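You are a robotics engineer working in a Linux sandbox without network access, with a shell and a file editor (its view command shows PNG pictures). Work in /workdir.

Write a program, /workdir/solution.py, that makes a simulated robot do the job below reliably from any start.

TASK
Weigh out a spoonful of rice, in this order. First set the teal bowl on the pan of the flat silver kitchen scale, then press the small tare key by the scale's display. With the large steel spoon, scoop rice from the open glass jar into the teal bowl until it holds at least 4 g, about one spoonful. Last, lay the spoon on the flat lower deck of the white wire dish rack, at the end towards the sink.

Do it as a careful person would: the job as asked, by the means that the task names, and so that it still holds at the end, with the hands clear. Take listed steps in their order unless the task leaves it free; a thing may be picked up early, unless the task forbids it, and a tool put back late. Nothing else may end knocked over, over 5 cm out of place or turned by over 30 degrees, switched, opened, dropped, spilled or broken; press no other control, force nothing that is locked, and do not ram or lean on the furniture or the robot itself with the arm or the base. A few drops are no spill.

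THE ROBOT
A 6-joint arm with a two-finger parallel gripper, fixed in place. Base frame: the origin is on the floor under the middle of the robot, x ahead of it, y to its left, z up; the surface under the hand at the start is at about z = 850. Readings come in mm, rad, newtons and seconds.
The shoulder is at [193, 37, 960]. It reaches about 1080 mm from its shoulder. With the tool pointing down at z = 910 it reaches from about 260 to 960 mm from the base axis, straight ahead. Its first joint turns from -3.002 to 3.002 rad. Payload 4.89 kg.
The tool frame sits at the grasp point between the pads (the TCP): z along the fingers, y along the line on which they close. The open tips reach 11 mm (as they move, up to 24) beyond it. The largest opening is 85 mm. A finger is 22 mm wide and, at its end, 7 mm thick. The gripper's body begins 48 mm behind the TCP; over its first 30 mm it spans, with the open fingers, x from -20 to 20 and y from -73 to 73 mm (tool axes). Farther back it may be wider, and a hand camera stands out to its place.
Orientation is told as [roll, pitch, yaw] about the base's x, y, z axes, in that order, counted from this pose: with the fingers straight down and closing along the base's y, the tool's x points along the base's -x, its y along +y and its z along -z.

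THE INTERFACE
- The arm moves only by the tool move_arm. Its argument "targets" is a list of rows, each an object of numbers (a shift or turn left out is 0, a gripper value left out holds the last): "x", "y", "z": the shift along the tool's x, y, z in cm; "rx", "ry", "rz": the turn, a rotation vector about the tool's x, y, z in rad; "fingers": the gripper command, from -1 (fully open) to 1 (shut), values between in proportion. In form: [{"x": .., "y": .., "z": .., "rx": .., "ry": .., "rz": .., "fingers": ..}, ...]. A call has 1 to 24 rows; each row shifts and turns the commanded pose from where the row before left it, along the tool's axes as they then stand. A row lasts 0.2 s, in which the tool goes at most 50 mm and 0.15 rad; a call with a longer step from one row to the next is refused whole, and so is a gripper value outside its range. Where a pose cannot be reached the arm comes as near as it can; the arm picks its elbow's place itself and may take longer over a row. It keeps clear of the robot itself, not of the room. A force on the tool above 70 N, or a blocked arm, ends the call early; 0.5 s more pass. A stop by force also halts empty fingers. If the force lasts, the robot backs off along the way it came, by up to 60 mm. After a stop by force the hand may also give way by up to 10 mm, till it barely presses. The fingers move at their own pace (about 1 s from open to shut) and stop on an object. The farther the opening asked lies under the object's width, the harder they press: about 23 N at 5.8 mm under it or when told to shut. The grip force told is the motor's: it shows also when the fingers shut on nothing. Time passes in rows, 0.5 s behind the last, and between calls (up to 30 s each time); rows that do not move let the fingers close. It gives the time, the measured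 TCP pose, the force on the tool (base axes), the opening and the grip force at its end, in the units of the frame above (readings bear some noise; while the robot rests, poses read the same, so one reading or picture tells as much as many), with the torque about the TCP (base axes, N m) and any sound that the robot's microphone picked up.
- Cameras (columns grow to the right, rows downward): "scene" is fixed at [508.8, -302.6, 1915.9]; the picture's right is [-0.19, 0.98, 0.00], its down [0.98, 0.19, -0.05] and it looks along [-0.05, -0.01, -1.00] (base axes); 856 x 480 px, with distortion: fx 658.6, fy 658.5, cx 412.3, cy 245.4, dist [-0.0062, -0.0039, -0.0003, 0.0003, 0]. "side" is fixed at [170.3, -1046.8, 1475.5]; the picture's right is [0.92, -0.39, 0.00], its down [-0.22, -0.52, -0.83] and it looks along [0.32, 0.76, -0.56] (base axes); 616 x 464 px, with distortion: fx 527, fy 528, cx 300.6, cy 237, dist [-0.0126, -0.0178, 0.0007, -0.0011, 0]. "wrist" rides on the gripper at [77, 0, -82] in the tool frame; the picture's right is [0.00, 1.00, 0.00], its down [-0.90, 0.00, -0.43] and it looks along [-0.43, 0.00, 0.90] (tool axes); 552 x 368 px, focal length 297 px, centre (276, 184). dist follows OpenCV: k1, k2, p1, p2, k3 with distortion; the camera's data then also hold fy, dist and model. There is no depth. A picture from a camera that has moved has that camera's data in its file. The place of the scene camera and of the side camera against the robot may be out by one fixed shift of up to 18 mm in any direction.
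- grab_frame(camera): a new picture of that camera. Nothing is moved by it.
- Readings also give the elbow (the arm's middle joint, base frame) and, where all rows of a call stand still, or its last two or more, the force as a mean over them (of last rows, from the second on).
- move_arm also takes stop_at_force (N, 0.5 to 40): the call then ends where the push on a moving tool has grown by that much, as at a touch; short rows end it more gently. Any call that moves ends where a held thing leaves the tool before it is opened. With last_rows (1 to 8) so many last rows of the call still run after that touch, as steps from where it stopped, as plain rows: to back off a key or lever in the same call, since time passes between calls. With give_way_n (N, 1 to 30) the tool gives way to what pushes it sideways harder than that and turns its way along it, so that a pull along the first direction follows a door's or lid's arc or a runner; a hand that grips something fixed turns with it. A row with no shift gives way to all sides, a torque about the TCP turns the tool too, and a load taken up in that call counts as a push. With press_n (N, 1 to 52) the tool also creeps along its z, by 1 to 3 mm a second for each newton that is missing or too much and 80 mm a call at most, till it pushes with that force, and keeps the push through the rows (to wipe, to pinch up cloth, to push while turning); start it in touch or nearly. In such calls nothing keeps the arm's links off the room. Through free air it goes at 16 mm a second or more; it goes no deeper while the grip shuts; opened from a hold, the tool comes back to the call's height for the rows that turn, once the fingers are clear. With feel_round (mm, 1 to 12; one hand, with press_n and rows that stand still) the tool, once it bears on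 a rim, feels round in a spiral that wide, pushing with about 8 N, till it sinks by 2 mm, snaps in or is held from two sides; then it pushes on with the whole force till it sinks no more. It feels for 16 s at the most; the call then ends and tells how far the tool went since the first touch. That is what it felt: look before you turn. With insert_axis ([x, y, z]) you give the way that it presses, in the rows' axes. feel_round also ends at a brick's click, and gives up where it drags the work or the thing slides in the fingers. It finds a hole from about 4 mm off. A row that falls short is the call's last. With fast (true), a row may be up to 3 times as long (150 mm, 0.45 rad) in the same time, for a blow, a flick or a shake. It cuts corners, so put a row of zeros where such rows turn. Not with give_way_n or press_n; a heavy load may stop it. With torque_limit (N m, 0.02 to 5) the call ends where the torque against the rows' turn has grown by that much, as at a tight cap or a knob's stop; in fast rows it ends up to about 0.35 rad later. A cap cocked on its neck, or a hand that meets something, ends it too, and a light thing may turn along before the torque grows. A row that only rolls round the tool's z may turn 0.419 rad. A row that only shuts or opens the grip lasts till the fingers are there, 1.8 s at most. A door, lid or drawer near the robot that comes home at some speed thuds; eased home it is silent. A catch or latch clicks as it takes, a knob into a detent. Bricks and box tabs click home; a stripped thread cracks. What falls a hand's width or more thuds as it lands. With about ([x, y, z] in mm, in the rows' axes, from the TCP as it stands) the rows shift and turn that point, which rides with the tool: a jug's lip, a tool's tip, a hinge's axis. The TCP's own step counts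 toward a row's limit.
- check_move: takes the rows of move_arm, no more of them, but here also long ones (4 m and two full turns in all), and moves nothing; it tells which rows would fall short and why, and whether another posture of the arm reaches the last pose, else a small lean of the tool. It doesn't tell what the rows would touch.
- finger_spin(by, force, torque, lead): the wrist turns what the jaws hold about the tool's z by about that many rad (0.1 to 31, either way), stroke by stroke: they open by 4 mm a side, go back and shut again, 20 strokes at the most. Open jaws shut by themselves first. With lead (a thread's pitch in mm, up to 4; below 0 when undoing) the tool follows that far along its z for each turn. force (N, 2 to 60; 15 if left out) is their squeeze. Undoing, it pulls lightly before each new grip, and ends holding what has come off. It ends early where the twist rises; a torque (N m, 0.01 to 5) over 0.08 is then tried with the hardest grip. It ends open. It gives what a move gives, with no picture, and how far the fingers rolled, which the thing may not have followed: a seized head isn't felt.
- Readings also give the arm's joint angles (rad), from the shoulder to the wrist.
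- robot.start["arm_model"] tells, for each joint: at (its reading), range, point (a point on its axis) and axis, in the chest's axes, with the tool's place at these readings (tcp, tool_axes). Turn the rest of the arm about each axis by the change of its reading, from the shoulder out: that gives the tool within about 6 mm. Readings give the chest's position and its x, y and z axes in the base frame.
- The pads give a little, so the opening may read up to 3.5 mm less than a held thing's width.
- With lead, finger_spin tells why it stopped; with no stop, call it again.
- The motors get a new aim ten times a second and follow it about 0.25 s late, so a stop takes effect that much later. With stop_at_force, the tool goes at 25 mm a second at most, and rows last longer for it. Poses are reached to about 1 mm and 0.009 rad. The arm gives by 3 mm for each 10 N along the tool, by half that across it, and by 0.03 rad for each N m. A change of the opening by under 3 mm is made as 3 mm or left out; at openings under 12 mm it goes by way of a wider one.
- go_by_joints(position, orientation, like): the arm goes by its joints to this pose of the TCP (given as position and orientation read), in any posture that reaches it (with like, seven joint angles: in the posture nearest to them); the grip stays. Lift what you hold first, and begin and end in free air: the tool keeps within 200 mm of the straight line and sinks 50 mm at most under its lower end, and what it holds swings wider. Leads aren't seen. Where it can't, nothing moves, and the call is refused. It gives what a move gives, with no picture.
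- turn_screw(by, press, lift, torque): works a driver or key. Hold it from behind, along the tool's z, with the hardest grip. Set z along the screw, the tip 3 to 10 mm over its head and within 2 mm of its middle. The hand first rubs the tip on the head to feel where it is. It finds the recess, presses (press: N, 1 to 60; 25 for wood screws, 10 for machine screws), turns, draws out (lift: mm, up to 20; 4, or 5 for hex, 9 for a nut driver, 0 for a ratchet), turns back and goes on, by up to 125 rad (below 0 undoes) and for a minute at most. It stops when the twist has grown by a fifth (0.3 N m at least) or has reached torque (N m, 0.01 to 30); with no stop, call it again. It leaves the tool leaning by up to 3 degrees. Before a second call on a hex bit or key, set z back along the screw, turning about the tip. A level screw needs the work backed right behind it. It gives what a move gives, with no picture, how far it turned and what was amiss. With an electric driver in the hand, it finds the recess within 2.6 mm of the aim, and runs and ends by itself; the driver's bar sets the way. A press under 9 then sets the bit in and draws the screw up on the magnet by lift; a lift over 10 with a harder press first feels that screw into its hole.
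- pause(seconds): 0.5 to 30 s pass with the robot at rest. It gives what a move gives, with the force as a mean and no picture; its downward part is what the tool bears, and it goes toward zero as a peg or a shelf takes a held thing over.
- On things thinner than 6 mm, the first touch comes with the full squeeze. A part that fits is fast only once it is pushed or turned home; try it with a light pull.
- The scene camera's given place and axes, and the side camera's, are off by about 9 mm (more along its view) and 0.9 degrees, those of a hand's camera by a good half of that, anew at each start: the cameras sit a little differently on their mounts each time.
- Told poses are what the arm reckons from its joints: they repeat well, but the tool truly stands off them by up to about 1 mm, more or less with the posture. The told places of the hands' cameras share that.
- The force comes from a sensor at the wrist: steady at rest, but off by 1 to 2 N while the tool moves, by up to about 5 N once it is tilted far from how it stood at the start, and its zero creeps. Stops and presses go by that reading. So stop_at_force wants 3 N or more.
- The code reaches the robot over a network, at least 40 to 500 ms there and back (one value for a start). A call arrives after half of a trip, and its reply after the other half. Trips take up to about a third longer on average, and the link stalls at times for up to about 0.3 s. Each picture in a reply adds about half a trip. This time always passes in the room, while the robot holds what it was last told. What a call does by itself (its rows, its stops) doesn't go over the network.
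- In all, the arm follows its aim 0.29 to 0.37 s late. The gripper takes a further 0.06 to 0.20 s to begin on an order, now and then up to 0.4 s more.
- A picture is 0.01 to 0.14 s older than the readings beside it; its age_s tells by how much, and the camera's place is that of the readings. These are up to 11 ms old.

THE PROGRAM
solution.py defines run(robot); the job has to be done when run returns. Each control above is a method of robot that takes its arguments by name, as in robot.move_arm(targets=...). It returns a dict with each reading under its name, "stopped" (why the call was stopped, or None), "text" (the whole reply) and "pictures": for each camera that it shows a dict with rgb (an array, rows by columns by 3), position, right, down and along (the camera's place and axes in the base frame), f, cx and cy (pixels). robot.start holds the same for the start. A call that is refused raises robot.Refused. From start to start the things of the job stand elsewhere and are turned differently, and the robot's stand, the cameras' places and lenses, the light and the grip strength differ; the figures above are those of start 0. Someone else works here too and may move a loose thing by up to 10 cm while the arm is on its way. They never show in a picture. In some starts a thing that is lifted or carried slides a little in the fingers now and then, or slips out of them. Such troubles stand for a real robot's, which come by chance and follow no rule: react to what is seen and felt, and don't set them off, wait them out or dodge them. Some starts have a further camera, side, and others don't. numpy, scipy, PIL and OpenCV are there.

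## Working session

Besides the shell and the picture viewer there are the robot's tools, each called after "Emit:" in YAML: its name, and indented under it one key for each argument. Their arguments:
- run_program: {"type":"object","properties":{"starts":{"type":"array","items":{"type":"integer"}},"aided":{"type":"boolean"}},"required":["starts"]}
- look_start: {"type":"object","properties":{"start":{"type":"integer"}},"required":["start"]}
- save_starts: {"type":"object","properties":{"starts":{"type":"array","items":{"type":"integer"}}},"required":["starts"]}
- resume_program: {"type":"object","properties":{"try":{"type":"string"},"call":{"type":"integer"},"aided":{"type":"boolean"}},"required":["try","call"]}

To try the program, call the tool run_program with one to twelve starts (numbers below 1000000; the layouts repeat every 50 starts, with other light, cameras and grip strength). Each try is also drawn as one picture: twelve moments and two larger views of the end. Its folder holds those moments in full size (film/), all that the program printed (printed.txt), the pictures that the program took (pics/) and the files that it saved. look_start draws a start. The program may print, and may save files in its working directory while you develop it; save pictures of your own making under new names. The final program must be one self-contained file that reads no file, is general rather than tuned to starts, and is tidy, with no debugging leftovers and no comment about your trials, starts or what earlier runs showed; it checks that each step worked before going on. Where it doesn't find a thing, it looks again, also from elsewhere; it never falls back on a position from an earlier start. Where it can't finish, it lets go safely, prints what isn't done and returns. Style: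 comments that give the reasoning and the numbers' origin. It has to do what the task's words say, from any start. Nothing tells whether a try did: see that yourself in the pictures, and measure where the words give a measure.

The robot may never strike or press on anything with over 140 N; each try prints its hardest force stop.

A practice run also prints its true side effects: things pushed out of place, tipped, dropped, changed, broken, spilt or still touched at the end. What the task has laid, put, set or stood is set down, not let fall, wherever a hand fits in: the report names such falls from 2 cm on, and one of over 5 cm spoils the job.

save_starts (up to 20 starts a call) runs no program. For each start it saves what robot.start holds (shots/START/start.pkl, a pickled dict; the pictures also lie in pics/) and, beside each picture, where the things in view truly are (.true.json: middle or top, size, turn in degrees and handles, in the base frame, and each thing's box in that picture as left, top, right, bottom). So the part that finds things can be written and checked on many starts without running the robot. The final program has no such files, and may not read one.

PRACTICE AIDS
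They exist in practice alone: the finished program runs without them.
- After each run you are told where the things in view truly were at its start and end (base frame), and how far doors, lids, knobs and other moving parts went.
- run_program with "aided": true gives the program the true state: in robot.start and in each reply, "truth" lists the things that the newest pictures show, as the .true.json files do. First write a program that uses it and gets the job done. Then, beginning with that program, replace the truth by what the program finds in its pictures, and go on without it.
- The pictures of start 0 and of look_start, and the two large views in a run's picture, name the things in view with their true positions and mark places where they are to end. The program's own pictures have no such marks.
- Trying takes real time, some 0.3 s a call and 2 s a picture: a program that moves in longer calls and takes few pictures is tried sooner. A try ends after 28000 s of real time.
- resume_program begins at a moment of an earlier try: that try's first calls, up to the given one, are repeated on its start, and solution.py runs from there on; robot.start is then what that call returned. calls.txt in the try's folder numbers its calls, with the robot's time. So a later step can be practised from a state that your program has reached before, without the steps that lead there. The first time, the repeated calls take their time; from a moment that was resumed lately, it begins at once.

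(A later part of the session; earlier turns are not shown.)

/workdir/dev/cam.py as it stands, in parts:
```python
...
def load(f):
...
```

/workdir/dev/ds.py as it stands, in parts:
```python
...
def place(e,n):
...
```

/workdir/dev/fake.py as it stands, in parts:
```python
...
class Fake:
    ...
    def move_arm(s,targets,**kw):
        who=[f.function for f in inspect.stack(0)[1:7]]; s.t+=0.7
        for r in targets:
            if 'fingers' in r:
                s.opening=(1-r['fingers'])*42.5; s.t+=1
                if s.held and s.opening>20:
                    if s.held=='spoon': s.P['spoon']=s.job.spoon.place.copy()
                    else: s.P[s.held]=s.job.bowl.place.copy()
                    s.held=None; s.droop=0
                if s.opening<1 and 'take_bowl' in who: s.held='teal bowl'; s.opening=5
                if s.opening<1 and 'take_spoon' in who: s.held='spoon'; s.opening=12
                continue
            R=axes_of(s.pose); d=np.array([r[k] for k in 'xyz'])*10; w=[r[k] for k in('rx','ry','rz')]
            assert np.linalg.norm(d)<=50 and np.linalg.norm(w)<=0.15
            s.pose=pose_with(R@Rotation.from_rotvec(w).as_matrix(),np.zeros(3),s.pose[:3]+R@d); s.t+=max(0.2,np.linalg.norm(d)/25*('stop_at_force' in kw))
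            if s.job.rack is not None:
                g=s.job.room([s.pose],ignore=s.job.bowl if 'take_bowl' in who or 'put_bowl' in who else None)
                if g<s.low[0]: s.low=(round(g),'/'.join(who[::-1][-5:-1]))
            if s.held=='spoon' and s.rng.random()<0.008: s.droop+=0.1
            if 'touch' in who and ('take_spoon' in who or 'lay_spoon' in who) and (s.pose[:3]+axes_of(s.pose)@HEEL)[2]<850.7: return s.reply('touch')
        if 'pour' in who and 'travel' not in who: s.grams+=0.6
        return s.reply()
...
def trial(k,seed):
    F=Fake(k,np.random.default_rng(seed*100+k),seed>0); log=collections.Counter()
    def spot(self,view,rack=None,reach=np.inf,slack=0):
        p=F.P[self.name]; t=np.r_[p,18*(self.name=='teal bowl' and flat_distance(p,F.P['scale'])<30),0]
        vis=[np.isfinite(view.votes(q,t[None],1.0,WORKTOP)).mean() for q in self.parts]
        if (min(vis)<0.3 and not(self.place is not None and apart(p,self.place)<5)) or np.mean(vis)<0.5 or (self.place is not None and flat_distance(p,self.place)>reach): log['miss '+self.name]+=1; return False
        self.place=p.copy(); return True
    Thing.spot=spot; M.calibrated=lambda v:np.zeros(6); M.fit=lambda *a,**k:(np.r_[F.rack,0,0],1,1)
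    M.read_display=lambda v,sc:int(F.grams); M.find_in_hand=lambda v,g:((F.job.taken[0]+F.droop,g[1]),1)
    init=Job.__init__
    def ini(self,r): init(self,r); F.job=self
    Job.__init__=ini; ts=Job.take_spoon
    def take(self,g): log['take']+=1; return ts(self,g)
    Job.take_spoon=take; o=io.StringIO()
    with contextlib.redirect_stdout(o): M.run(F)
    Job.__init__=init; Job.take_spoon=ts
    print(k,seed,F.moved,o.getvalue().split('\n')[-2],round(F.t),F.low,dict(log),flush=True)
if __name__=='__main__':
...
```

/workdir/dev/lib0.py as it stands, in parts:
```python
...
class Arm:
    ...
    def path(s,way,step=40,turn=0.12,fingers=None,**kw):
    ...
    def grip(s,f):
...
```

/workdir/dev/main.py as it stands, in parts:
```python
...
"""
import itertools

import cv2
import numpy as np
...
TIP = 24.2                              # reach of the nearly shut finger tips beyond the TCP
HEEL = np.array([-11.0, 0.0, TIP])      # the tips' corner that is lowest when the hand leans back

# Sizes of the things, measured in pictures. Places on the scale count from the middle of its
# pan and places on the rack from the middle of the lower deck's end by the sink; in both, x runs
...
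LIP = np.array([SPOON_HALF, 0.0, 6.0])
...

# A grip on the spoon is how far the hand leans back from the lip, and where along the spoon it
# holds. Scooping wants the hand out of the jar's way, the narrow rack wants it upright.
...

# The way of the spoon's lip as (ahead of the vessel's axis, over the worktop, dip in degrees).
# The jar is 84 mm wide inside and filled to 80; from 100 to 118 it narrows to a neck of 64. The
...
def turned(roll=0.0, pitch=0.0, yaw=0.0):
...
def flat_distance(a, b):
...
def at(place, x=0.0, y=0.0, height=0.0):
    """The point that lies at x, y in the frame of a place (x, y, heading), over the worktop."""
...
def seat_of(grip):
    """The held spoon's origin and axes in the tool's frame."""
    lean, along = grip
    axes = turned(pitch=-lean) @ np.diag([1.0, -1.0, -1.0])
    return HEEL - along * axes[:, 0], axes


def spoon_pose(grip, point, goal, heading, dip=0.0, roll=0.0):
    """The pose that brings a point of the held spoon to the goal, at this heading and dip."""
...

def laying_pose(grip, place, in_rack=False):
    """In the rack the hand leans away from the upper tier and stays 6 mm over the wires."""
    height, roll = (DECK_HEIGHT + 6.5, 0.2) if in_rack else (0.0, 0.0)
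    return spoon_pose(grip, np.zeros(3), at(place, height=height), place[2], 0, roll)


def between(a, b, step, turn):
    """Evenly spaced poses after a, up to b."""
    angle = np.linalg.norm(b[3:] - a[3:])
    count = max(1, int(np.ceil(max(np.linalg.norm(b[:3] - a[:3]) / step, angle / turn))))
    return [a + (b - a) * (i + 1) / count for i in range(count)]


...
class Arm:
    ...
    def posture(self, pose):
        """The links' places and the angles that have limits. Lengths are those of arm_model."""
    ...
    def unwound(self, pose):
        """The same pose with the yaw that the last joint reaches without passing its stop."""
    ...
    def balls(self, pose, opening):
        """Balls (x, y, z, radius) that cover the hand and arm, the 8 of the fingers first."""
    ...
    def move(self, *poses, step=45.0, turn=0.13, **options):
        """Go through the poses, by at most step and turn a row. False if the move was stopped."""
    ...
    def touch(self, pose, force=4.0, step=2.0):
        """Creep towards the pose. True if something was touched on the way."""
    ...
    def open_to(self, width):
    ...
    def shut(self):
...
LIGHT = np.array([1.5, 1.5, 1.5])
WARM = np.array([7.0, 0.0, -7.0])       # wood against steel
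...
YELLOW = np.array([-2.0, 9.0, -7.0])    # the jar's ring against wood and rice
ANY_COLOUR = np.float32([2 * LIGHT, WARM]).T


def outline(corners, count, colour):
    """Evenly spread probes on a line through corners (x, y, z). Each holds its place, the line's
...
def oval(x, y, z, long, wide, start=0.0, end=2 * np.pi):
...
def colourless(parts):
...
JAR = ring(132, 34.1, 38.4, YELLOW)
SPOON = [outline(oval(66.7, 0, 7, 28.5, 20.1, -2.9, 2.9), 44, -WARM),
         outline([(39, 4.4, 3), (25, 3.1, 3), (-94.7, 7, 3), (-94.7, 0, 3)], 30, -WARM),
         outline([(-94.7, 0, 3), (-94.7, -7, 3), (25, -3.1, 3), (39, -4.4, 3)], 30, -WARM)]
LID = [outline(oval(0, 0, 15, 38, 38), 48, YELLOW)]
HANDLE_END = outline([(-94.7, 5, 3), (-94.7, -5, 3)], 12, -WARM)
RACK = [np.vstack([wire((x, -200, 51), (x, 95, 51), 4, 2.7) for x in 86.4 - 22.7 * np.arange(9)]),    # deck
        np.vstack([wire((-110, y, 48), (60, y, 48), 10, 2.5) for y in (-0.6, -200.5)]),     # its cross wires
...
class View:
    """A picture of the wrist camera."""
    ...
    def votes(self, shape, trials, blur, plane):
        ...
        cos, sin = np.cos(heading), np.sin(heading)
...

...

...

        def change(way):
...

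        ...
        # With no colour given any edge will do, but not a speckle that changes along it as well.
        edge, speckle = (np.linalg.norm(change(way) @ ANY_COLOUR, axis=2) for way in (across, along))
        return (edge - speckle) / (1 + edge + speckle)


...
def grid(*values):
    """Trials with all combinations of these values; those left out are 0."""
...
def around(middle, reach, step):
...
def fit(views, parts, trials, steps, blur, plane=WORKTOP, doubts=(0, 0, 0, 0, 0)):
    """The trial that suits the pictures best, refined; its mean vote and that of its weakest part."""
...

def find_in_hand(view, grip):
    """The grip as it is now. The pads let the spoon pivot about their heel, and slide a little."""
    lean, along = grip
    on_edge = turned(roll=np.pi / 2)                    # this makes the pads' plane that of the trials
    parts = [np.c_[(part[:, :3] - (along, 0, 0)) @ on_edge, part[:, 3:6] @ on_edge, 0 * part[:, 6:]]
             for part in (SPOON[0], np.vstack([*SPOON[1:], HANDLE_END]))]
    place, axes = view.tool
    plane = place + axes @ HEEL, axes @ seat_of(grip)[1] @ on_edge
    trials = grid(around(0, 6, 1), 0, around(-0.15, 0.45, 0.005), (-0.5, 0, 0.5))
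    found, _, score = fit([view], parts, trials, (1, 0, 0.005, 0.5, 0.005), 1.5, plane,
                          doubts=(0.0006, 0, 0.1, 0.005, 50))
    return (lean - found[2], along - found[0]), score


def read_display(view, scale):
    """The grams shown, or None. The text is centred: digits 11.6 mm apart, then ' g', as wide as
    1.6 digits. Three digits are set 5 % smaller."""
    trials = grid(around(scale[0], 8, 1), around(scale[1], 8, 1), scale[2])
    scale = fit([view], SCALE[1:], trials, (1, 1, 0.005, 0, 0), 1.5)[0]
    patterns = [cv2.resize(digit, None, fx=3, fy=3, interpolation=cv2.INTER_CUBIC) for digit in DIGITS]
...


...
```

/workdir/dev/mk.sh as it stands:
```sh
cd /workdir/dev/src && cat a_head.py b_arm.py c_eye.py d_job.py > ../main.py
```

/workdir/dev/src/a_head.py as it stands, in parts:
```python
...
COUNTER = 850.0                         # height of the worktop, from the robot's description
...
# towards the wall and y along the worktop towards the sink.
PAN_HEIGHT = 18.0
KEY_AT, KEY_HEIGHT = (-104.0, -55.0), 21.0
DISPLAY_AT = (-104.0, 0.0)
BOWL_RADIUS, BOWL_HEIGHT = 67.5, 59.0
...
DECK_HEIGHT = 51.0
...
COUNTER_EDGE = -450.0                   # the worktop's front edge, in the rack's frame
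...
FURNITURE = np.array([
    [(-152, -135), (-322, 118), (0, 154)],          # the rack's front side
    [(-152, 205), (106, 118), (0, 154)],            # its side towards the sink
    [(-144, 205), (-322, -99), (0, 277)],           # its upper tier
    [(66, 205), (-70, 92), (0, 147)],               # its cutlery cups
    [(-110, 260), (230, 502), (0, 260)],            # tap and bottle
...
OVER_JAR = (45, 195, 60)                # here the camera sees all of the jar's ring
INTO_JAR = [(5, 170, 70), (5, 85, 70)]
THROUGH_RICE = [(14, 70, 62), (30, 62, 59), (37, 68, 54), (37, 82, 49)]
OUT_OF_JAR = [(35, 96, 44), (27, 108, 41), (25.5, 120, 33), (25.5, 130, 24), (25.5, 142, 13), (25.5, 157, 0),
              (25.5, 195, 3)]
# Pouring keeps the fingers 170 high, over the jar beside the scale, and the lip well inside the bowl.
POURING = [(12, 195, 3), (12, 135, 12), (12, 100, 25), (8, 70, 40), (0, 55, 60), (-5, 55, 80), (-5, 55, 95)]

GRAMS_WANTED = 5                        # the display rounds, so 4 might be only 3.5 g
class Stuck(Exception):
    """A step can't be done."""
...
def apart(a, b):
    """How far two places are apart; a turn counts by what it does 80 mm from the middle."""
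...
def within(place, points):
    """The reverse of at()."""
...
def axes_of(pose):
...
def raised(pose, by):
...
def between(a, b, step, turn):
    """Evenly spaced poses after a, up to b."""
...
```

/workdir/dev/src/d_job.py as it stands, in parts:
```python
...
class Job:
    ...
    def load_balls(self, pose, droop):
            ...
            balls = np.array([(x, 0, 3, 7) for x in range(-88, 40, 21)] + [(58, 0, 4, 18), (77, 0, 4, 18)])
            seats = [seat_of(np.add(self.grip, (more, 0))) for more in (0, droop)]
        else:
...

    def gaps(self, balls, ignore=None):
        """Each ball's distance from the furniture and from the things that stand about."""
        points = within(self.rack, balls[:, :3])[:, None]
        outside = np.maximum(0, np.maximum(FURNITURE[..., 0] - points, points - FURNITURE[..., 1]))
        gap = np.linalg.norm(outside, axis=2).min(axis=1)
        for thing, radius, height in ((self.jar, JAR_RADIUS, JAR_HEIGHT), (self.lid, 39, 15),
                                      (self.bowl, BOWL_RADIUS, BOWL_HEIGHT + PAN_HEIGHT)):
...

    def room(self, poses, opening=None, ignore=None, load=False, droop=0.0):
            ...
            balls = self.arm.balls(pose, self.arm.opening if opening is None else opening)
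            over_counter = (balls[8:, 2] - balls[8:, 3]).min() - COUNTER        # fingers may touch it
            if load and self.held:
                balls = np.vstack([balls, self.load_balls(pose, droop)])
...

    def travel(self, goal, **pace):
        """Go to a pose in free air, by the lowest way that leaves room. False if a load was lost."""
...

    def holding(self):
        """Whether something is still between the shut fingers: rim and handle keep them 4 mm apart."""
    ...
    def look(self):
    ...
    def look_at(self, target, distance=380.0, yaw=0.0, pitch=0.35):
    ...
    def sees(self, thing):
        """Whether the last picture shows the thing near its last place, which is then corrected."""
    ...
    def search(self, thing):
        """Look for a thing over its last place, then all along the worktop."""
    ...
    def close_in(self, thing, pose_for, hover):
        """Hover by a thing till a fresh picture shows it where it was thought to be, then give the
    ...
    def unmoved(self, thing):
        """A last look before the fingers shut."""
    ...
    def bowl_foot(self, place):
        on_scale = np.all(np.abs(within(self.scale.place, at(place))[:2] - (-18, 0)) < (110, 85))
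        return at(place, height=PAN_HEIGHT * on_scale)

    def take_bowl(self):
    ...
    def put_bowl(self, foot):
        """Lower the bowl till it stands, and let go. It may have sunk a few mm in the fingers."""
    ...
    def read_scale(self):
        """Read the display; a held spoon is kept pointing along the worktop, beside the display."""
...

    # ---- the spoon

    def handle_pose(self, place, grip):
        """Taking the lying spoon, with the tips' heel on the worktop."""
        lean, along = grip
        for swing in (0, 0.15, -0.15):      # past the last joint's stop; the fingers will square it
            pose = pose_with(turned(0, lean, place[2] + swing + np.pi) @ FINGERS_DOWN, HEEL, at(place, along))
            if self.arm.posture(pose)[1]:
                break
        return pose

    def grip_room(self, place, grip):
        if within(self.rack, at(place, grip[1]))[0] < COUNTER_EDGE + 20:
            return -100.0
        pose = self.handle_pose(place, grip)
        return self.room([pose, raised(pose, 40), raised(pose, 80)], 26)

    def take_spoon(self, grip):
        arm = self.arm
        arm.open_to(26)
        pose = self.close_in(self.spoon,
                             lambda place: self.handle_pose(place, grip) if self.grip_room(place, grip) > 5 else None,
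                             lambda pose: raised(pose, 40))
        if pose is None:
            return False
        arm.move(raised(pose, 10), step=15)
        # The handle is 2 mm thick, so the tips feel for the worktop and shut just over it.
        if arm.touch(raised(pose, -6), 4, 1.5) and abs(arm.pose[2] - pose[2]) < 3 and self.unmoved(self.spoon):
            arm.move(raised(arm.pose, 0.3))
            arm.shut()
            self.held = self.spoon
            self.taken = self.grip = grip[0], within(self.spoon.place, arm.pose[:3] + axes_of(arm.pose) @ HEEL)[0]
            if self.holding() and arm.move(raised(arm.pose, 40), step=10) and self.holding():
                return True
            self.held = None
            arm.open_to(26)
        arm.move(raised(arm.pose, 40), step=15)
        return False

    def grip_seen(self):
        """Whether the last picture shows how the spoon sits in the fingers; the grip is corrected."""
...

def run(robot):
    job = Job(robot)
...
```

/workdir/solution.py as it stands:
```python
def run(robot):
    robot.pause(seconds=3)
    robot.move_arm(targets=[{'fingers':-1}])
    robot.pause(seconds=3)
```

```bash
cd /workdir/dev && python3 - <<'E'
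s=open('src/a_head.py').read()
s=s.replace("import itertools\n","import itertools\nfrom collections import namedtuple\n")
s=s.replace("""is lowest when the hand leans back
""","""is lowest when the hand leans back
PAD = np.array([0.0, 0.0, 16.0])        # where a firm grip holds the handle, well up the pads
""")
a=s.index("# A grip on the spoon is"); b=s.index("# The way of the spoon's lip")
s=s[:a]+'''# A grip on the spoon: how far the hand leans back from the lip, and where along the spoon it holds.
# On the bare worktop only the tips' last 2 mm meet the thin handle, which is too little to carry it
# by. So it is slid till the handle juts over the worktop's edge, and gripped firmly there.
Grip = namedtuple('Grip', 'lean along firm')
SCOOPING_GRIP = Grip(1.0, -64.0, True)  # keeps the hand out of the jar's way
RACK_GRIP = Grip(0.1, -64.0, True)      # the narrow rack wants the hand upright
SLIDING_GRIPS = [Grip(lean, along, False) for lean in (0.3, 0.55, 0, 0.9, -0.3) for along in (-40, -15, -64, 15)]

'''+s[b:]
s=s.replace('''    lean, along = grip
    axes = turned(pitch=-lean) @ np.diag([1.0, -1.0, -1.0])
    return HEEL - along * axes[:, 0], axes
''','''    axes = turned(pitch=-grip.lean) @ np.diag([1.0, -1.0, -1.0])
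    return (PAD if grip.firm else HEEL) - grip.along * axes[:, 0], axes
''')
a=s.index("def laying_pose"); b=s.index("def between")
s=s[:a]+'''def lying_pose(grip, place, height=0.0, dip=0.0, roll=0.0, swing=0.0):
    """The pose for this grip on a spoon that lies at a place, or is raised and turned at the fingers."""
    return spoon_pose(grip, (grip.along, 0, 0), at(place, grip.along, 0, height), place[2] + swing, dip, roll)


'''+s[b:]
open('src/a_head.py','w').write(s)
s=open('src/c_eye.py').read()
s=s.replace("oval(66.7, 0, 7, 28.5, 20.1, -2.9, 2.9)","oval(67.2, 0, 7, 28.2, 20.1, -2.9, 2.9)")
s=s.replace("HANDLE_END = outline([(-94.7, 5, 3), (-94.7, -5, 3)], 12, -WARM)\n","")
s=s.replace("LID = [outline","HANDLE_END = outline([(-94.7, 4, 3), (-94.7, -4, 3)], 10, ANY)\nLID = [outline")
s=s.replace("ANY_COLOUR = np.float32([2 * LIGHT, WARM]).T\n","ANY = np.zeros(3)                       # steel mirrors whatever is around it\n")
s=s.replace("        edge, speckle = (np.linalg.norm(change(way) @ ANY_COLOUR, axis=2) for way in (across, along))\n","        edge, speckle = (np.linalg.norm(change(way) @ np.float32([2 * LIGHT, WARM]).T, axis=2)\n                         for way in (across, along))\n")
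a=s.index("def find_in_hand"); b=s.index("def read_display")
s=s[:a]+'''def find_in_hand(view, grip):
    """The grip as it is now, and a score: the spoon may slide out a little, and pivot between the pads."""
    tcp, tool_axes = view.tool
    origin, axes = (tool_axes @ part for part in seat_of(grip))
    # Going back along the smooth handle, the first edge is its end; later ones lie behind it.
    slides = np.arange(14, -4, -0.25)
    votes = view.votes(HANDLE_END, grid(slides), 1.0, (tcp + origin, axes)).mean(axis=1)
    peaks = (votes[:-1] > 0.25) & (votes[:-1] > votes[1:])
    along = grip.along - (slides[peaks.argmax()] if peaks.any() else 0)
    on_edge = turned(roll=np.pi / 2)    # this makes the pads' plane that of the trials
    parts = [np.c_[(part[:, :3] - (along, 0, 0)) @ on_edge, part[:, 3:6] @ on_edge, part[:, 6:]]
             for part in colourless([SPOON[0], np.vstack(SPOON[1:])])]
    trials = grid(0, 0, around(-0.12, 0.38, 0.004), (-1, 0, 1))
    found, _, score = fit([view], parts, trials, (0, 0, 0.004, 0.5, 0.005), 1.5,
                          (tcp + origin + grip.along * axes[:, 0], axes @ on_edge), doubts=(0, 0, 0.2, 0.005, 50))
    return grip._replace(lean=grip.lean - float(found[2]), along=along), score


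'''+s[b:]
open('src/c_eye.py','w').write(s)
E
sh mk.sh; cat > evh.py <<'E'
import numpy as np,pickle,time,sys
from main import *
np.set_printoptions(precision=2,suppress=True,linewidth=170)
E=[]; rng=np.random.default_rng(0); t=time.time()
for r,n,tag,c,op,m,o,A,tl,al in pickle.load(open('/tmp/inhand.pkl','rb')):
    v=View(c,op,m); g,sc=find_in_hand(v,Grip(tl-rng.uniform(-0.05,0.15),-64,False)); s=seat_of(g)
    d=s[0]+s[1]@LIP-o-A@LIP; E.append(np.r_[d[0],d[2],g.along-al,np.degrees(g.lean-tl),sc])
    if np.abs(d[[0,2]]).max()>2.5 or sc<0.25: print(r,n,tag[-30:],E[-1])
E=np.array(E); print('mean',E.mean(0),'sd',E.std(0),'min',E[:,4].min(),(time.time()-t)/len(E))
E
python3 evh.py
```

```text
017_start4 64 fill_bowl/rehearse/look [ 2.17 -2.65  1.26 -1.05  0.35]
017_start5 74 fill_bowl/rehearse/look [-1.9   3.51 -2.58  1.49  0.35]
017_start6 56 n/take_spoon/still_seated/look [-1.01  2.56 -1.48  0.72  0.56]
017_start6 63 fill_bowl/rehearse/look [ 0.45 -1.    0.61 -0.51  0.23]
017_start7 82 fill_bowl/rehearse/look [-1.09  2.97 -1.78  0.64  0.28]
017_start7 94 fill_bowl/rehearse/look [-2.01  3.1  -2.03  1.18  0.38]
017_start8 85 on/lay_spoon/still_seated/look [-3.03  1.53  0.62  1.76  0.53]
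017_start9 60 fill_bowl/rehearse/look [-0.5   2.81 -1.98  0.62  0.32]
017_start9 85 on/lay_spoon/still_seated/look [-1.83  2.72 -1.09  1.45  0.47]
013_start1 62 fill_bowl/rehearse/look [ 0.23 -0.11 -0.04 -0.04  0.25]
019_start4 197 fill_bowl/pour/come_over/look [ 0.55  1.37 -1.41  0.32  0.23]
mean [-0.03  0.85 -0.71  0.19  0.44] sd [0.97 0.98 0.74 0.46 0.1 ] min 0.22678321996124076 0.08409384784535465
```

```bash
cd /workdir/dev && python3 - <<'E'
s=open('src/c_eye.py').read()
s=s.replace("HANDLE_END = outline([(-94.7, 4, 3), (-94.7, -4, 3)], 10, ANY)","HANDLE_END = outline([(-94, 4, 3), (-94, -4, 3)], 10, ANY)")
open('src/c_eye.py','w').write(s)

s=open('src/a_head.py').read()
s=s.replace('''OUT_OF_JAR = [(35, 96, 44), (27, 108, 41), (25.5, 120, 33), (25.5, 130, 24), (25.5, 142, 13), (25.5, 157, 0),
              (25.5, 195, 3)]''','''OUT_OF_JAR = [(35, 96, 44), (27, 108, 42), (24, 120, 36), (23, 132, 27), (23, 146, 14), (23, 160, 3), (23, 195, 3)]''')
s=s.replace("POURING = [(12, 195, 3), (12, 135, 12), (12, 100, 25), (8, 70, 40), (0, 55, 60), (-5, 55, 80), (-5, 55, 95)]",
"POURING = [(12, 195, 3), (12, 152, 12), (12, 117, 25), (8, 83, 40), (0, 55, 58), (-5, 50, 80), (-5, 50, 95)]")
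s=s.replace("Pouring keeps the fingers 170 high","Pouring keeps the fingers 165 high")
s=s.replace("PAN_HEIGHT = 18.0\n","PAN_HEIGHT = 18.0\nSCALE_BOX = np.array([[(-128, 93), (-86, 86), (0, PAN_HEIGHT)]])\n")
open('src/a_head.py','w').write(s)

s=open('src/d_job.py').read()
s=s.replace("seats = [seat_of(np.add(self.grip, (more, 0))) for more in (0, droop)]","seats = [seat_of(self.grip._replace(lean=self.grip.lean + more)) for more in (0, droop)]")
s=s.replace('''        points = within(self.rack, balls[:, :3])[:, None]
        outside = np.maximum(0, np.maximum(FURNITURE[..., 0] - points, points - FURNITURE[..., 1]))
        gap = np.linalg.norm(outside, axis=2).min(axis=1)
''','''        gap = np.inf
        for place, boxes in ((self.rack, FURNITURE), (self.scale.place, SCALE_BOX)):
            points = within(place, balls[:, :3])[:, None]
            outside = np.maximum(0, np.maximum(boxes[..., 0] - points, points - boxes[..., 1]))
            gap = np.minimum(gap, np.linalg.norm(outside, axis=2).min(axis=1))
''')
s=s.replace('''        on_scale = np.all(np.abs(within(self.scale.place, at(place))[:2] - (-18, 0)) < (110, 85))
        return at(place, height=PAN_HEIGHT * on_scale)
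''','''        low, high = SCALE_BOX[0].T
        middle = within(self.scale.place, at(place, height=1))
        return at(place, height=PAN_HEIGHT * np.all((low < middle) & (middle < high)))
''')
a=s.index("    def travel(self"); b=s.index("    def holding(self")
s=s[:a]+'''    def best_way(self, ways, wanted, droop=0.0):
        """The first of these ways that leaves the room wanted, or as much as its ends allow; else
        the roomiest. None if all are blocked."""
        start, options = self.arm.pose, []
        for way in ways:
            way = [self.arm.unwound(pose) for pose in way]
            enough = min(wanted, self.room([start, way[-1]], load=True, droop=droop) - 1)
            poses = [p for a, b in zip([start] + way, way) for p in between(a, b, 25, 0.15)]
            room = self.room(poses, load=True, droop=droop)
            if room >= max(enough, -99):
                return way
            options.append((room, way))
        room, way = max(options, key=lambda option: option[0])
        return way if room > 0 else None

    def travel(self, goal, **pace):
        """Go to a pose in free air, by the lowest way that leaves room. False if a load was lost."""
        way = self.best_way(([raised(p, max(0.0, COUNTER + height - p[2])) for p in (self.arm.pose, goal)] + [goal]
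                             for height in (0, 150, 200, 240, 280, 330)), 30, droop=0.15)
        if way is None:
            raise Stuck('there is no free way for the arm')
        if self.arm.move(*way, **pace) and np.linalg.norm(self.arm.pose[:3] - goal[:3]) < 10:
            return True
        if self.held and not self.holding():
            return False
        raise Stuck('the arm was stopped on its way')

'''+s[b:]
a=s.index("    # ---- the spoon"); b=s.index("def run(robot)")
s=s[:a]+'''    # ---- the spoon

    def handle_pose(self, place, grip):
        """The pose that takes the lying spoon with this grip, and the room that it leaves."""
        for swing in (0, 0.15, -0.15):      # past the last joint's stop; the fingers will square it
            pose = lying_pose(grip, place, swing=swing)
            if self.arm.posture(pose)[1]:
                break
        # The open fingers, 22 by 44 mm, have to pass the worktop's edge or else stand on the worktop.
        corners = [at(place, grip.along + x, y) for x in (-11, 11) for y in (-22, 22)]
        inside = within(self.rack, corners)[:, 0] - COUNTER_EDGE
        if inside.max() > -3 if grip.firm else inside.mean() < 15:
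            return pose, -100.0
        return pose, self.room([pose, raised(pose, 40), raised(pose, 80)], 26)

    def take_spoon(self, grip):
        arm = self.arm

        def on_handle(place):
            pose, room = self.handle_pose(place, grip)
            return pose if room > 5 else None

        arm.open_to(26)
        pose = self.close_in(self.spoon, on_handle, lambda pose: raised(pose, 50))
        if pose is None:
            return False
        arm.move(raised(pose, 22 if grip.firm else 10), step=15)
        if grip.firm:
            there = not arm.touch(pose, 4, 4)
        else:                           # the tips feel for the worktop and shut just over it
            there = (arm.touch(raised(pose, -6), 4, 1.5) and abs(arm.pose[2] - pose[2]) < 3
                     and arm.move(raised(arm.pose, 0.3)))
        if there and self.unmoved(self.spoon):
            arm.shut()
            self.held, self.taken, self.grip = self.spoon, grip, grip
            if self.holding() and arm.move(raised(arm.pose, 40 if grip.firm else 3), step=10) and self.holding():
                return True
            self.held = None
            arm.open_to(26)
        arm.move(raised(arm.pose, 50), step=15)
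        return False

    def grip_seen(self):
        """Whether the last picture shows how the spoon sits in the fingers; the grip is corrected."""
        if not self.holding():
            return False
        grip, score = find_in_hand(self.view, self.grip)
        if score > 0.12:                # half of the least that a spoon in plain view gets
            self.grip = grip
        return score > 0.12

    def release_spoon(self, place):
        """Let go, or leave a spoon that has already left the fingers. True if it was still held."""
        held = self.holding()
        if held:
            self.held, self.spoon.place = None, place
            self.arm.open_to(24)
        self.arm.move(raised(self.arm.pose, 60), step=15)
        return held

    def edge_place(self):
        """Where the spoon can lie with 8 mm between the open fingers and the worktop's edge. It
        points askew, so that the leaning hand passes the robot's own shoulder."""
        options = []
        for y, askew in itertools.product((200, 230, 170, 260, 290), (-0.5, -0.35, -0.65)):
            heading = self.rack[2] + askew
            corner = np.r_[at(self.rack, COUNTER_EDGE - 8, y)[:2], heading]
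            place = np.r_[at(corner, -SCOOPING_GRIP.along - 11, -22)[:2], heading]
            rooms = [self.handle_pose(place, grip)[1] for grip in (SCOOPING_GRIP, RACK_GRIP)]
            beside = self.gaps(np.array([(*at(place, x), 25) for x in (0, 70)])).min()
            options.append((min(*rooms, beside, 12), place))
        room, place = max(options, key=lambda option: option[0])
        if room < 8:
            raise Stuck("there is no room for the spoon at the worktop's edge")
        return place

    def slide_spoon(self, place):
        """Skim the spoon to a place, turning it where its middle is well inside the worktop."""
        here, ways = self.spoon.place, []
        y = within(self.rack, at(place))[1]
        for x, along in itertools.product((-390, -415, -360), (0, 60, -60)):
            middle = at(self.rack, x, y + along)[:2]
            turn = (self.arm.unwound(lying_pose(self.grip, np.r_[middle, place[2]])) - self.arm.pose)[5]
            stops = [np.r_[middle, place[2] - share * turn] for share in np.linspace(0.9, 0, 10)]
            ways += [[lying_pose(self.grip, stop, 3) for stop in first + stops + [place]]
                     for first in ([], [np.r_[here[:2], stops[0][2]]])]
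        way = self.best_way(ways, 8)
        if self.arm.move(*way, step=20) if way else self.travel(lying_pose(self.grip, place, 20), step=30):
            self.arm.move(lying_pose(self.grip, place, 0.7), step=10)
        self.release_spoon(place)

    def lay_spoon(self, place, down, hover):
        """Set the held spoon down and let go. False if it was lost before. The hand leans as when
        it took the spoon, so whatever is under a drooping spoon pushes it back up, with about 4 N."""
        arm = self.arm
        if self.travel(raised(down, hover), step=30) and arm.touch(down, 15, 5) and self.holding():
            raise Stuck('something is in the way under the spoon')
        return self.release_spoon(place)

    def lay_on_edge(self):
        place = self.edge_place()
        if self.grip.firm:
            droop = max(0.0, self.grip.lean - self.taken.lean)
            self.lay_spoon(place, lying_pose(self.taken, place, 1), 45 + 160 * droop)
        else:
            self.slide_spoon(place)

    def hold_spoon(self, grip):
        """Get the spoon into the fingers with this firm grip, from wherever it is."""
        for _ in range(8):
            if self.holding():
                self.lay_on_edge()
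            self.look()
            if not self.sees(self.spoon):
                self.search(self.spoon)
                self.sees(self.jar)
            if self.handle_pose(self.spoon.place, grip)[1] <= 5:
                self.take_spoon(max(SLIDING_GRIPS, key=lambda g: min(18, self.handle_pose(self.spoon.place, g)[1])))
            elif self.take_spoon(grip):
                return
        raise Stuck('the spoon would not stay in the fingers')

    # ---- the rice

    def lip_poses(self, vessel, heading, way):
        frame = np.r_[vessel.place[:2], heading]
        return [spoon_pose(self.grip, LIP, at(frame, ahead, 0, height), heading, np.radians(dip))
                for ahead, height, dip in way]

    def come_over(self, vessel, first, way, **pace):
        """Bring the spoon over a vessel and look at both till they are where they were thought to
        be. Gives the heading for the way on: away from the sink, or the nearest that has room."""
        for _ in range(3):
            room, heading = max(((min(12, self.room(self.lip_poses(vessel, h, [first] + way), ignore=vessel)), h)
                                 for h in self.rack[2] - np.pi / 2 + np.array([0, 0.3, -0.3, 0.6, -0.6, 0.9, 1.2])),
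                                key=lambda option: option[0])
            if room < 3:
                raise Stuck('there is no room for the hand by the %s' % vessel.name)
            before = vessel.place
            if not self.travel(self.lip_poses(vessel, heading, [first])[0], **pace):
                return None
            self.look()
            seated = self.grip_seen()
            if not self.sees(vessel):
                self.search(vessel)
            elif seated and apart(vessel.place, before) < 6:
                return heading
            if not self.holding():
                return None
        raise Stuck("the spoon and the %s can't be seen together" % vessel.name)

    def scoop(self, deeper):
        """Bring up a spoonful. False if that has to be begun anew."""
        arm = self.arm
        through = [(ahead, height - deeper, dip + 0.4 * deeper) for ahead, height, dip in THROUGH_RICE[:3]]
        way = INTO_JAR + through + THROUGH_RICE[3:] + OUT_OF_JAR
        heading = self.come_over(self.jar, OVER_JAR, way, step=30)
        if heading is None:
            return False
        poses = self.lip_poses(self.jar, heading, way)
        # Grains that jam give short peaks of 8 N and more, so only a harder push counts as a hit.
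        if (arm.move(poses[0], step=15) and not arm.touch(poses[1], 5, 5)
                and arm.move(*poses[2:-1], step=5, turn=0.05, stop_at_force=20) and arm.move(poses[-1], step=10)):
            self.look()
            return self.grip_seen() or self.holding()
        if self.holding():              # it met the glass: back to the jar's middle and straight up
            origin, axes = seat_of(self.grip)
            lip = arm.pose[:3] + axes_of(arm.pose) @ (origin + axes @ LIP)
            ahead, _, dip = INTO_JAR[0]
            arm.move(*self.lip_poses(self.jar, heading, [(ahead, max(lip[2] - COUNTER, 90), dip), INTO_JAR[0]]),
                     step=6, turn=0.06)
        return False

    def pour(self):
        heading = self.come_over(self.bowl, POURING[0], POURING, step=15, turn=0.05)
        if heading is not None:
            poses = self.lip_poses(self.bowl, heading, POURING)
            if self.arm.move(*poses, step=12, turn=0.08):
                self.arm.move(raised(poses[-1], 100), step=25)

    def fit_to_scoop(self):
        """Whether the spoon is held much as it was taken for scooping."""
        return (self.holding() and self.taken == SCOOPING_GRIP and -0.1 < self.grip.lean - self.taken.lean < 0.2
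                and abs(self.grip.along - self.taken.along) < 8)

    def fill_bowl(self):
        grams, deeper = 0, 0
        for _ in range(12):
            if not self.fit_to_scoop():
                self.hold_spoon(SCOOPING_GRIP)
            if self.scoop(deeper):
                self.pour()
                before, grams = grams, self.read_scale()
                print('The scale shows %d g.' % grams)
                if grams >= GRAMS_WANTED:
                    return
                if grams <= before:
                    deeper = min(deeper + 4, 12)
        raise Stuck('too little rice came up')

    # ---- putting away

    def place_on_deck(self):
        """Across the wires, so that nothing slips between them, and where the hand has most room.
        The spoon's bowl rests on the deck, the finger tips stay 6 mm over it, and the hand leans
        away from the upper tier."""
        options = []
        for y, x, askew in itertools.product((0, -8, 8, -16), (-8, 0, -16), (-0.95, -0.8)):
            place = np.r_[at(self.rack, x, y)[:2], self.rack[2] + askew]
            pose = lying_pose(self.taken, place, DECK_HEIGHT + 15, dip=0.11, roll=0.2)
            options.append((self.room([raised(pose, h) for h in (0, 40, 80, 130)], 24, load=True), place, pose))
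        room, place, pose = max(options, key=lambda option: min(option[0], 18))
        if room < 5:
            raise Stuck('there is no room for the hand in the rack')
        return place, pose

    def rack_spoon(self):
        arm = self.arm
        for _ in range(3):
            self.hold_spoon(RACK_GRIP)
            if self.lay_spoon(*self.place_on_deck(), hover=150):
                self.look()
                arm.move(raised(arm.pose, 90), step=20)
                self.look()
                self.look_at(at(self.rack, -20, 0, DECK_HEIGHT), 400, 0, -0.2)
                return
        raise Stuck('the spoon would not get into the rack')

    def let_go(self):
        """Put down what the hand holds, on the worktop if it can, else on whatever is below."""
        arm = self.arm
        try:
            if self.holding() and self.held is self.spoon:
                self.lay_on_edge()
            elif self.held:
                self.put_bowl(self.bowl_foot(self.bowl.place))
        except (Stuck, self.robot.Refused):
            arm.touch(raised(arm.pose, COUNTER - arm.pose[2]), 4, 5)
            self.held = None
            arm.open_to(30)
        arm.move(raised(arm.pose, max(0, COUNTER + 220 - arm.pose[2])), step=15)


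'''+s[b:]
s=s.replace("""            over_counter = (balls[8:, 2] - balls[8:, 3]).min() - COUNTER        # fingers may touch it
""","""            x, _, z = within(self.rack, balls[8:, :3]).T                        # fingers may touch the worktop
            over_counter = (np.hypot(np.maximum(COUNTER_EDGE - x, 0), np.maximum(z, 0)) - balls[8:, 3]).min()
""")
open('src/d_job.py','w').write(s)

s=open('fake.py').read()
s=s.replace("if 'touch' in who and ('take_spoon' in who or 'lay_spoon' in who) and (s.pose[:3]+axes_of(s.pose)@HEEL)[2]<850.7: return","h=s.pose[:3]+axes_of(s.pose)@HEEL\n            if 'touch' in who and 'take_spoon' in who and h[2]<850.7 and within(s.rack,h)[0]>-450: return")
s=s.replace("((F.job.taken[0]+F.droop,g[1]),1)","(g._replace(lean=F.job.taken[0]+F.droop),1)").replace("s.droop+=0.1","s.droop+=0.06")
s=s.replace("    Job.take_spoon=take; o=","    bw=Job.best_way\n    def best(self,w,wanted,droop=0.0):\n        r=bw(self,w,wanted,droop); log['noway%d'%wanted]+=r is None; return r\n    Job.best_way=best; Job.take_spoon=take; o=").replace("Job.take_spoon=ts\n","Job.take_spoon=ts; Job.best_way=bw\n").replace("dict(log)","dict(+log)")
open('fake.py','w').write(s)
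E
sh mk.sh; (python3 fake.py "[0]" "range(10)" > /tmp/f1.txt 2>&1 &  python3 fake.py "[0]" "range(10,20)" > /tmp/f2.txt 2>&1; wait); cat /tmp/f1.txt /tmp/f2.txt | cut -c1-220
```

```text
0 0 None Not done: laying the spoon in the rack (there is no free way for the arm). 293 (-24, 'trial/run/let_go/touch') {'noway30': 2, 'miss scale': 1, 'miss spoon': 1, 'miss jar': 1, 'take': 2}
1 0 None Not done: scooping the rice, laying the spoon in the rack (there is no free way for the arm). 259 (-24, 'trial/run/let_go/touch') {'noway30': 2, 'miss scale': 1, 'miss spoon': 1, 'take': 2}
2 0 None Done. 318 (-100, 'hold_spoon/lay_on_edge/lay_spoon/touch') {'miss scale': 2, 'miss spoon': 1, 'take': 3}
3 0 None Done. 327 (-100, 'hold_spoon/lay_on_edge/lay_spoon/touch') {'miss scale': 1, 'miss spoon': 1, 'miss jar': 1, 'take': 3}
4 0 None Done. 345 (-100, 'hold_spoon/lay_on_edge/lay_spoon/touch') {'miss scale': 1, 'miss spoon': 1, 'take': 4}
5 0 None Done. 344 (-3, 'trial/run/tare/touch') {'miss scale': 2, 'miss spoon': 1, 'miss jar': 1, 'take': 4}
6 0 None Not done: laying the spoon in the rack (there is no free way for the arm). 296 (-24, 'trial/run/let_go/touch') {'miss scale': 2, 'noway30': 2, 'miss spoon': 1, 'miss jar': 1, 'take': 2}
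7 0 None Not done: laying the spoon in the rack (there is no free way for the arm). 291 (-24, 'trial/run/let_go/touch') {'noway30': 2, 'miss scale': 1, 'miss spoon': 1, 'miss jar': 1, 'take': 2}
8 0 None Not done: laying the spoon in the rack (there is no free way for the arm). 289 (-24, 'trial/run/let_go/touch') {'noway30': 2, 'miss scale': 1, 'miss spoon': 1, 'take': 2}
9 0 None Not done: laying the spoon in the rack (there is no free way for the arm). 290 (-24, 'trial/run/let_go/touch') {'miss scale': 2, 'noway30': 2, 'miss spoon': 1, 'take': 2}
10 0 None Not done: scooping the rice, laying the spoon in the rack (there is no free way for the arm). 255 (-24, 'trial/run/let_go/touch') {'noway30': 2, 'miss scale': 1, 'miss spoon': 1, 'take': 2}
11 0 None Not done: laying the spoon in the rack (there is no free way for the arm). 288 (-24, 'trial/run/let_go/touch') {'noway30': 2, 'miss scale': 1, 'miss spoon': 1, 'miss jar': 1, 'take': 2}
12 0 None Done. 343 (-3, 'trial/run/tare/touch') {'miss scale': 1, 'miss spoon': 1, 'miss jar': 1, 'take': 4}
13 0 None Not done: scooping the rice, laying the spoon in the rack (there is no free way for the arm). 234 (-24, 'trial/run/let_go/touch') {'miss scale': 2, 'noway30': 2, 'miss spoon': 1, 'take': 2}
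14 0 None Not done: scooping the rice, laying the spoon in the rack (there is no free way for the arm). 193 (-24, 'trial/run/let_go/touch') {'miss scale': 2, 'noway30': 2, 'miss spoon': 1, 'take': 2}
15 0 None Not done: laying the spoon in the rack (there is no free way for the arm). 294 (-24, 'trial/run/let_go/touch') {'miss scale': 3, 'noway30': 2, 'miss spoon': 1, 'take': 2}
16 0 None Not done: scooping the rice, laying the spoon in the rack (there is no free way for the arm). 255 (-24, 'trial/run/let_go/touch') {'noway30': 2, 'miss scale': 1, 'miss spoon': 1, 'take': 2}
17 0 None Not done: laying the spoon in the rack (there is no free way for the arm). 339 (-100, 'hold_spoon/lay_on_edge/lay_spoon/touch') {'noway30': 2, 'miss scale': 1, 'miss spoon': 1, 'miss jar': 1, 'take': 4}
18 0 None Done. 343 (-100, 'hold_spoon/lay_on_edge/lay_spoon/touch') {'miss scale': 1, 'miss spoon': 1, 'take': 4}
19 0 None Not done: laying the spoon in the rack (there is no free way for the arm). 289 (-24, 'trial/run/let_go/touch') {'noway30': 2, 'miss scale': 1, 'miss spoon': 1, 'take': 2}
```

```bash
cd /workdir/dev && cat > /tmp/e.py <<'E'
import sys; sys.path.insert(0,'/workdir/dev')
import fake,numpy as np
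from main import *
for k in (8,16,11,4,5,6,9,12):
    F=fake.Fake(k,None,False); J=Job(F); J.rack=F.rack; J.scale.place=F.P['scale']; J.jar.place=F.P['jar']; J.lid.place=F.P['lid']
    print(k,'shoulder',within(F.rack,J.arm.shoulder).round())
    for askew in (-0.35,-0.5,-0.65,-0.8):
        o=[]
        for y in (170,200,230,260,290,320,350):
            h=F.rack[2]+askew; c=np.r_[at(F.rack,-458,y)[:2],h]; pl=np.r_[at(c,53,-22)[:2],h]
            p,r=J.handle_pose(pl,SCOOPING_GRIP); L=J.arm.posture(p)[2]; w=L[0][0]; fe=L[2][0]; left=(L[1][0]-L[1][1]); left/=np.linalg.norm(left)
            o.append('%d/%d/%.2f/%d'%(flat_distance(w,J.arm.shoulder),np.linalg.norm(fe-J.arm.shoulder),axes_of(p)[:,2]@left,r))
        print('  ',askew,round(within(F.rack,at(pl))[0]+450),*o)
E
python3 /tmp/e.py; python3 - <<'E'
import sys; sys.path.insert(0,'/workdir/dev')
import harness
for r in ('021_start4','021_start5'):
    L=harness.load(f'/workdir/runs/{r}/log.pkl'); print(L[20]['joint angles'],L[20]['elbow'],L[20]['position'])
import pickle; print(pickle.load(open('/workdir/shots/4/start.pkl','rb'))['arm_model']['range'])
E
```

```text
8 shoulder [-788.   48.  110.]
   -0.35 34 242/132/-0.69/-100 268/155/-0.74/-100 295/179/-0.78/-100 323/204/-0.80/-100 351/231/-0.82/-100 379/259/-0.83/-100 375/260/-0.80/44
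   -0.5 28 275/155/-0.78/-100 302/179/-0.81/-100 329/205/-0.83/-100 356/233/-0.83/-100 384/262/-0.84/38 381/260/-0.83/39 410/289/-0.83/9
   -0.65 21 309/182/-0.83/-100 335/209/-0.84/-100 362/238/-0.84/-100 390/268/-0.84/34 387/264/-0.84/36 415/294/-0.84/6 443/325/-0.84/-23
   -0.8 13 342/217/-0.84/-100 368/247/-0.84/-100 394/278/-0.83/30 392/271/-0.84/35 420/302/-0.84/6 448/334/-0.83/-23 476/365/-0.83/-41
16 shoulder [-793.   25.  110.]
   -0.35 34 264/153/-0.73/-100 291/176/-0.77/-100 318/201/-0.79/-100 346/227/-0.81/-100 374/254/-0.82/-100 402/282/-0.83/42 399/284/-0.81/44
   -0.5 28 298/177/-0.80/-100 325/201/-0.82/-100 352/228/-0.83/-100 380/257/-0.84/-100 407/286/-0.84/38 404/284/-0.83/39 433/313/-0.84/9
   -0.65 21 332/205/-0.84/-100 358/233/-0.84/-100 385/263/-0.84/34 412/293/-0.84/34 410/289/-0.84/36 438/319/-0.84/6 467/350/-0.84/-23
   -0.8 13 364/242/-0.84/-100 390/272/-0.84/30 388/266/-0.84/35 415/297/-0.84/35 443/328/-0.84/6 471/359/-0.83/-23 499/390/-0.82/-41
11 shoulder [-794.   23.  110.]
   -0.35 34 266/155/-0.73/-100 293/178/-0.77/-100 320/203/-0.79/-100 348/229/-0.81/-100 376/257/-0.82/-100 405/285/-0.83/42 401/286/-0.81/44
   -0.5 28 300/179/-0.80/-100 327/204/-0.82/-100 354/231/-0.83/-100 382/259/-0.84/-100 410/289/-0.84/38 407/287/-0.83/39 435/316/-0.84/9
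   -0.65 21 334/208/-0.84/-100 360/236/-0.84/-100 387/266/-0.84/34 384/261/-0.84/40 412/291/-0.84/36 441/321/-0.84/6 469/352/-0.84/-23
   -0.8 13 367/244/-0.84/-100 393/275/-0.84/30 390/268/-0.84/35 417/299/-0.84/35 445/330/-0.83/6 473/361/-0.83/-23 502/393/-0.82/-41
4 shoulder [-807.  -25.  110.]
   -0.35 34 314/201/-0.77/-100 342/225/-0.80/-100 369/251/-0.81/-100 397/279/-0.82/42 393/280/-0.80/47 421/308/-0.81/47 450/336/-0.82/44
   -0.5 28 348/226/-0.82/-100 375/253/-0.83/-100 403/281/-0.84/38 399/280/-0.83/44 427/308/-0.83/44 456/337/-0.84/39 484/367/-0.84/9
   -0.65 21 382/259/-0.84/-100 409/288/-0.84/34 405/284/-0.84/40 433/313/-0.84/40 461/343/-0.84/36 490/373/-0.84/6 518/404/-0.84/-23
   -0.8 13 384/262/-0.84/35 411/291/-0.84/35 439/321/-0.84/35 466/352/-0.83/35 494/383/-0.83/6 522/414/-0.82/-23 551/445/-0.82/-41
5 shoulder [-867.  -34.  110.]
   -0.35 34 353/248/-0.74/-100 379/271/-0.77/42 372/271/-0.72/47 398/295/-0.75/47 425/320/-0.77/47 452/346/-0.78/47 479/372/-0.79/44
   -0.5 28 387/272/-0.80/38 380/271/-0.77/44 406/295/-0.79/44 432/320/-0.81/44 459/345/-0.82/44 486/372/-0.82/39 514/399/-0.83/9
   -0.65 21 389/274/-0.81/40 414/297/-0.82/40 440/322/-0.83/40 466/349/-0.84/40 493/376/-0.84/36 520/404/-0.84/6 548/432/-0.84/-23
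   -0.8 13 423/303/-0.84/35 448/329/-0.84/35 474/356/-0.84/35 500/384/-0.84/35 527/413/-0.84/6 554/442/-0.84/-23 581/471/-0.83/-41
6 shoulder [-875.   14.  110.]
   -0.35 34 320/221/-0.67/-100 343/241/-0.72/-100 368/263/-0.75/42 361/262/-0.69/47 386/286/-0.72/47 412/310/-0.75/47 439/335/-0.77/44
   -0.5 28 353/244/-0.77/-100 377/265/-0.79/38 369/263/-0.75/44 394/286/-0.78/44 420/310/-0.79/44 446/334/-0.81/39 473/360/-0.82/9
   -0.65 21 387/269/-0.82/34 378/266/-0.79/40 403/288/-0.81/40 428/312/-0.82/40 454/337/-0.83/36 480/363/-0.84/6 507/390/-0.84/-23
   -0.8 13 389/270/-0.82/35 413/293/-0.83/35 437/318/-0.84/35 462/344/-0.84/35 488/371/-0.84/6 514/399/-0.84/-23 541/427/-0.84/-41
9 shoulder [-860.   50.  110.]
   -0.35 34 284/186/-0.62/-100 306/206/-0.68/-100 330/226/-0.72/-100 355/248/-0.75/-100 380/271/-0.78/42 374/272/-0.73/47 400/296/-0.75/44
   -0.5 28 316/209/-0.74/-100 339/229/-0.77/-100 363/250/-0.79/-100 388/272/-0.81/38 381/272/-0.78/44 408/296/-0.80/39 434/321/-0.81/9
   -0.65 21 350/233/-0.80/-100 373/254/-0.82/-100 397/277/-0.83/34 390/274/-0.81/40 416/298/-0.82/36 442/324/-0.83/6 469/351/-0.84/-23
   -0.8 13 384/262/-0.84/30 407/285/-0.84/30 399/279/-0.83/35 424/304/-0.84/35 450/331/-0.84/6 476/358/-0.84/-23 503/387/-0.84/-41
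12 shoulder [-841.  -43.  110.]
   -0.35 34 347/237/-0.77/-100 373/261/-0.79/42 367/262/-0.75/47 394/287/-0.77/47 422/313/-0.79/47 450/340/-0.80/47 478/367/-0.81/44
   -0.5 28 380/262/-0.82/38 374/262/-0.79/44 401/287/-0.81/44 429/313/-0.82/44 456/340/-0.83/44 484/368/-0.83/39 512/396/-0.84/9
   -0.65 21 382/264/-0.82/40 409/289/-0.83/40 436/316/-0.84/40 463/344/-0.84/40 490/373/-0.84/36 518/402/-0.84/6 546/432/-0.84/-23
   -0.8 13 416/295/-0.84/35 443/323/-0.84/35 469/352/-0.84/35 496/382/-0.84/35 524/412/-0.83/6 551/442/-0.83/-23 579/472/-0.82/-41
[-0.098, 0.442, 0.0, 2.576, 3.442, 2.477, -2.086] [241.1, -11.1, 1344.1] [435.8, -93.7, 860.7]
[-0.19, 0.497, 0.0, 2.449, 3.438, 2.449, -2.187] [260.1, -31.8, 1334.0] [482.4, -134.6, 860.5]
[[-2.96706, 2.96706], [-1.65806, 1.95477], [0.0, 0.0], [0.03491, 2.86234], [-1.15192, 4.76475], [-2.96706, 2.96706], [-3.05433, 3.05433]]
```

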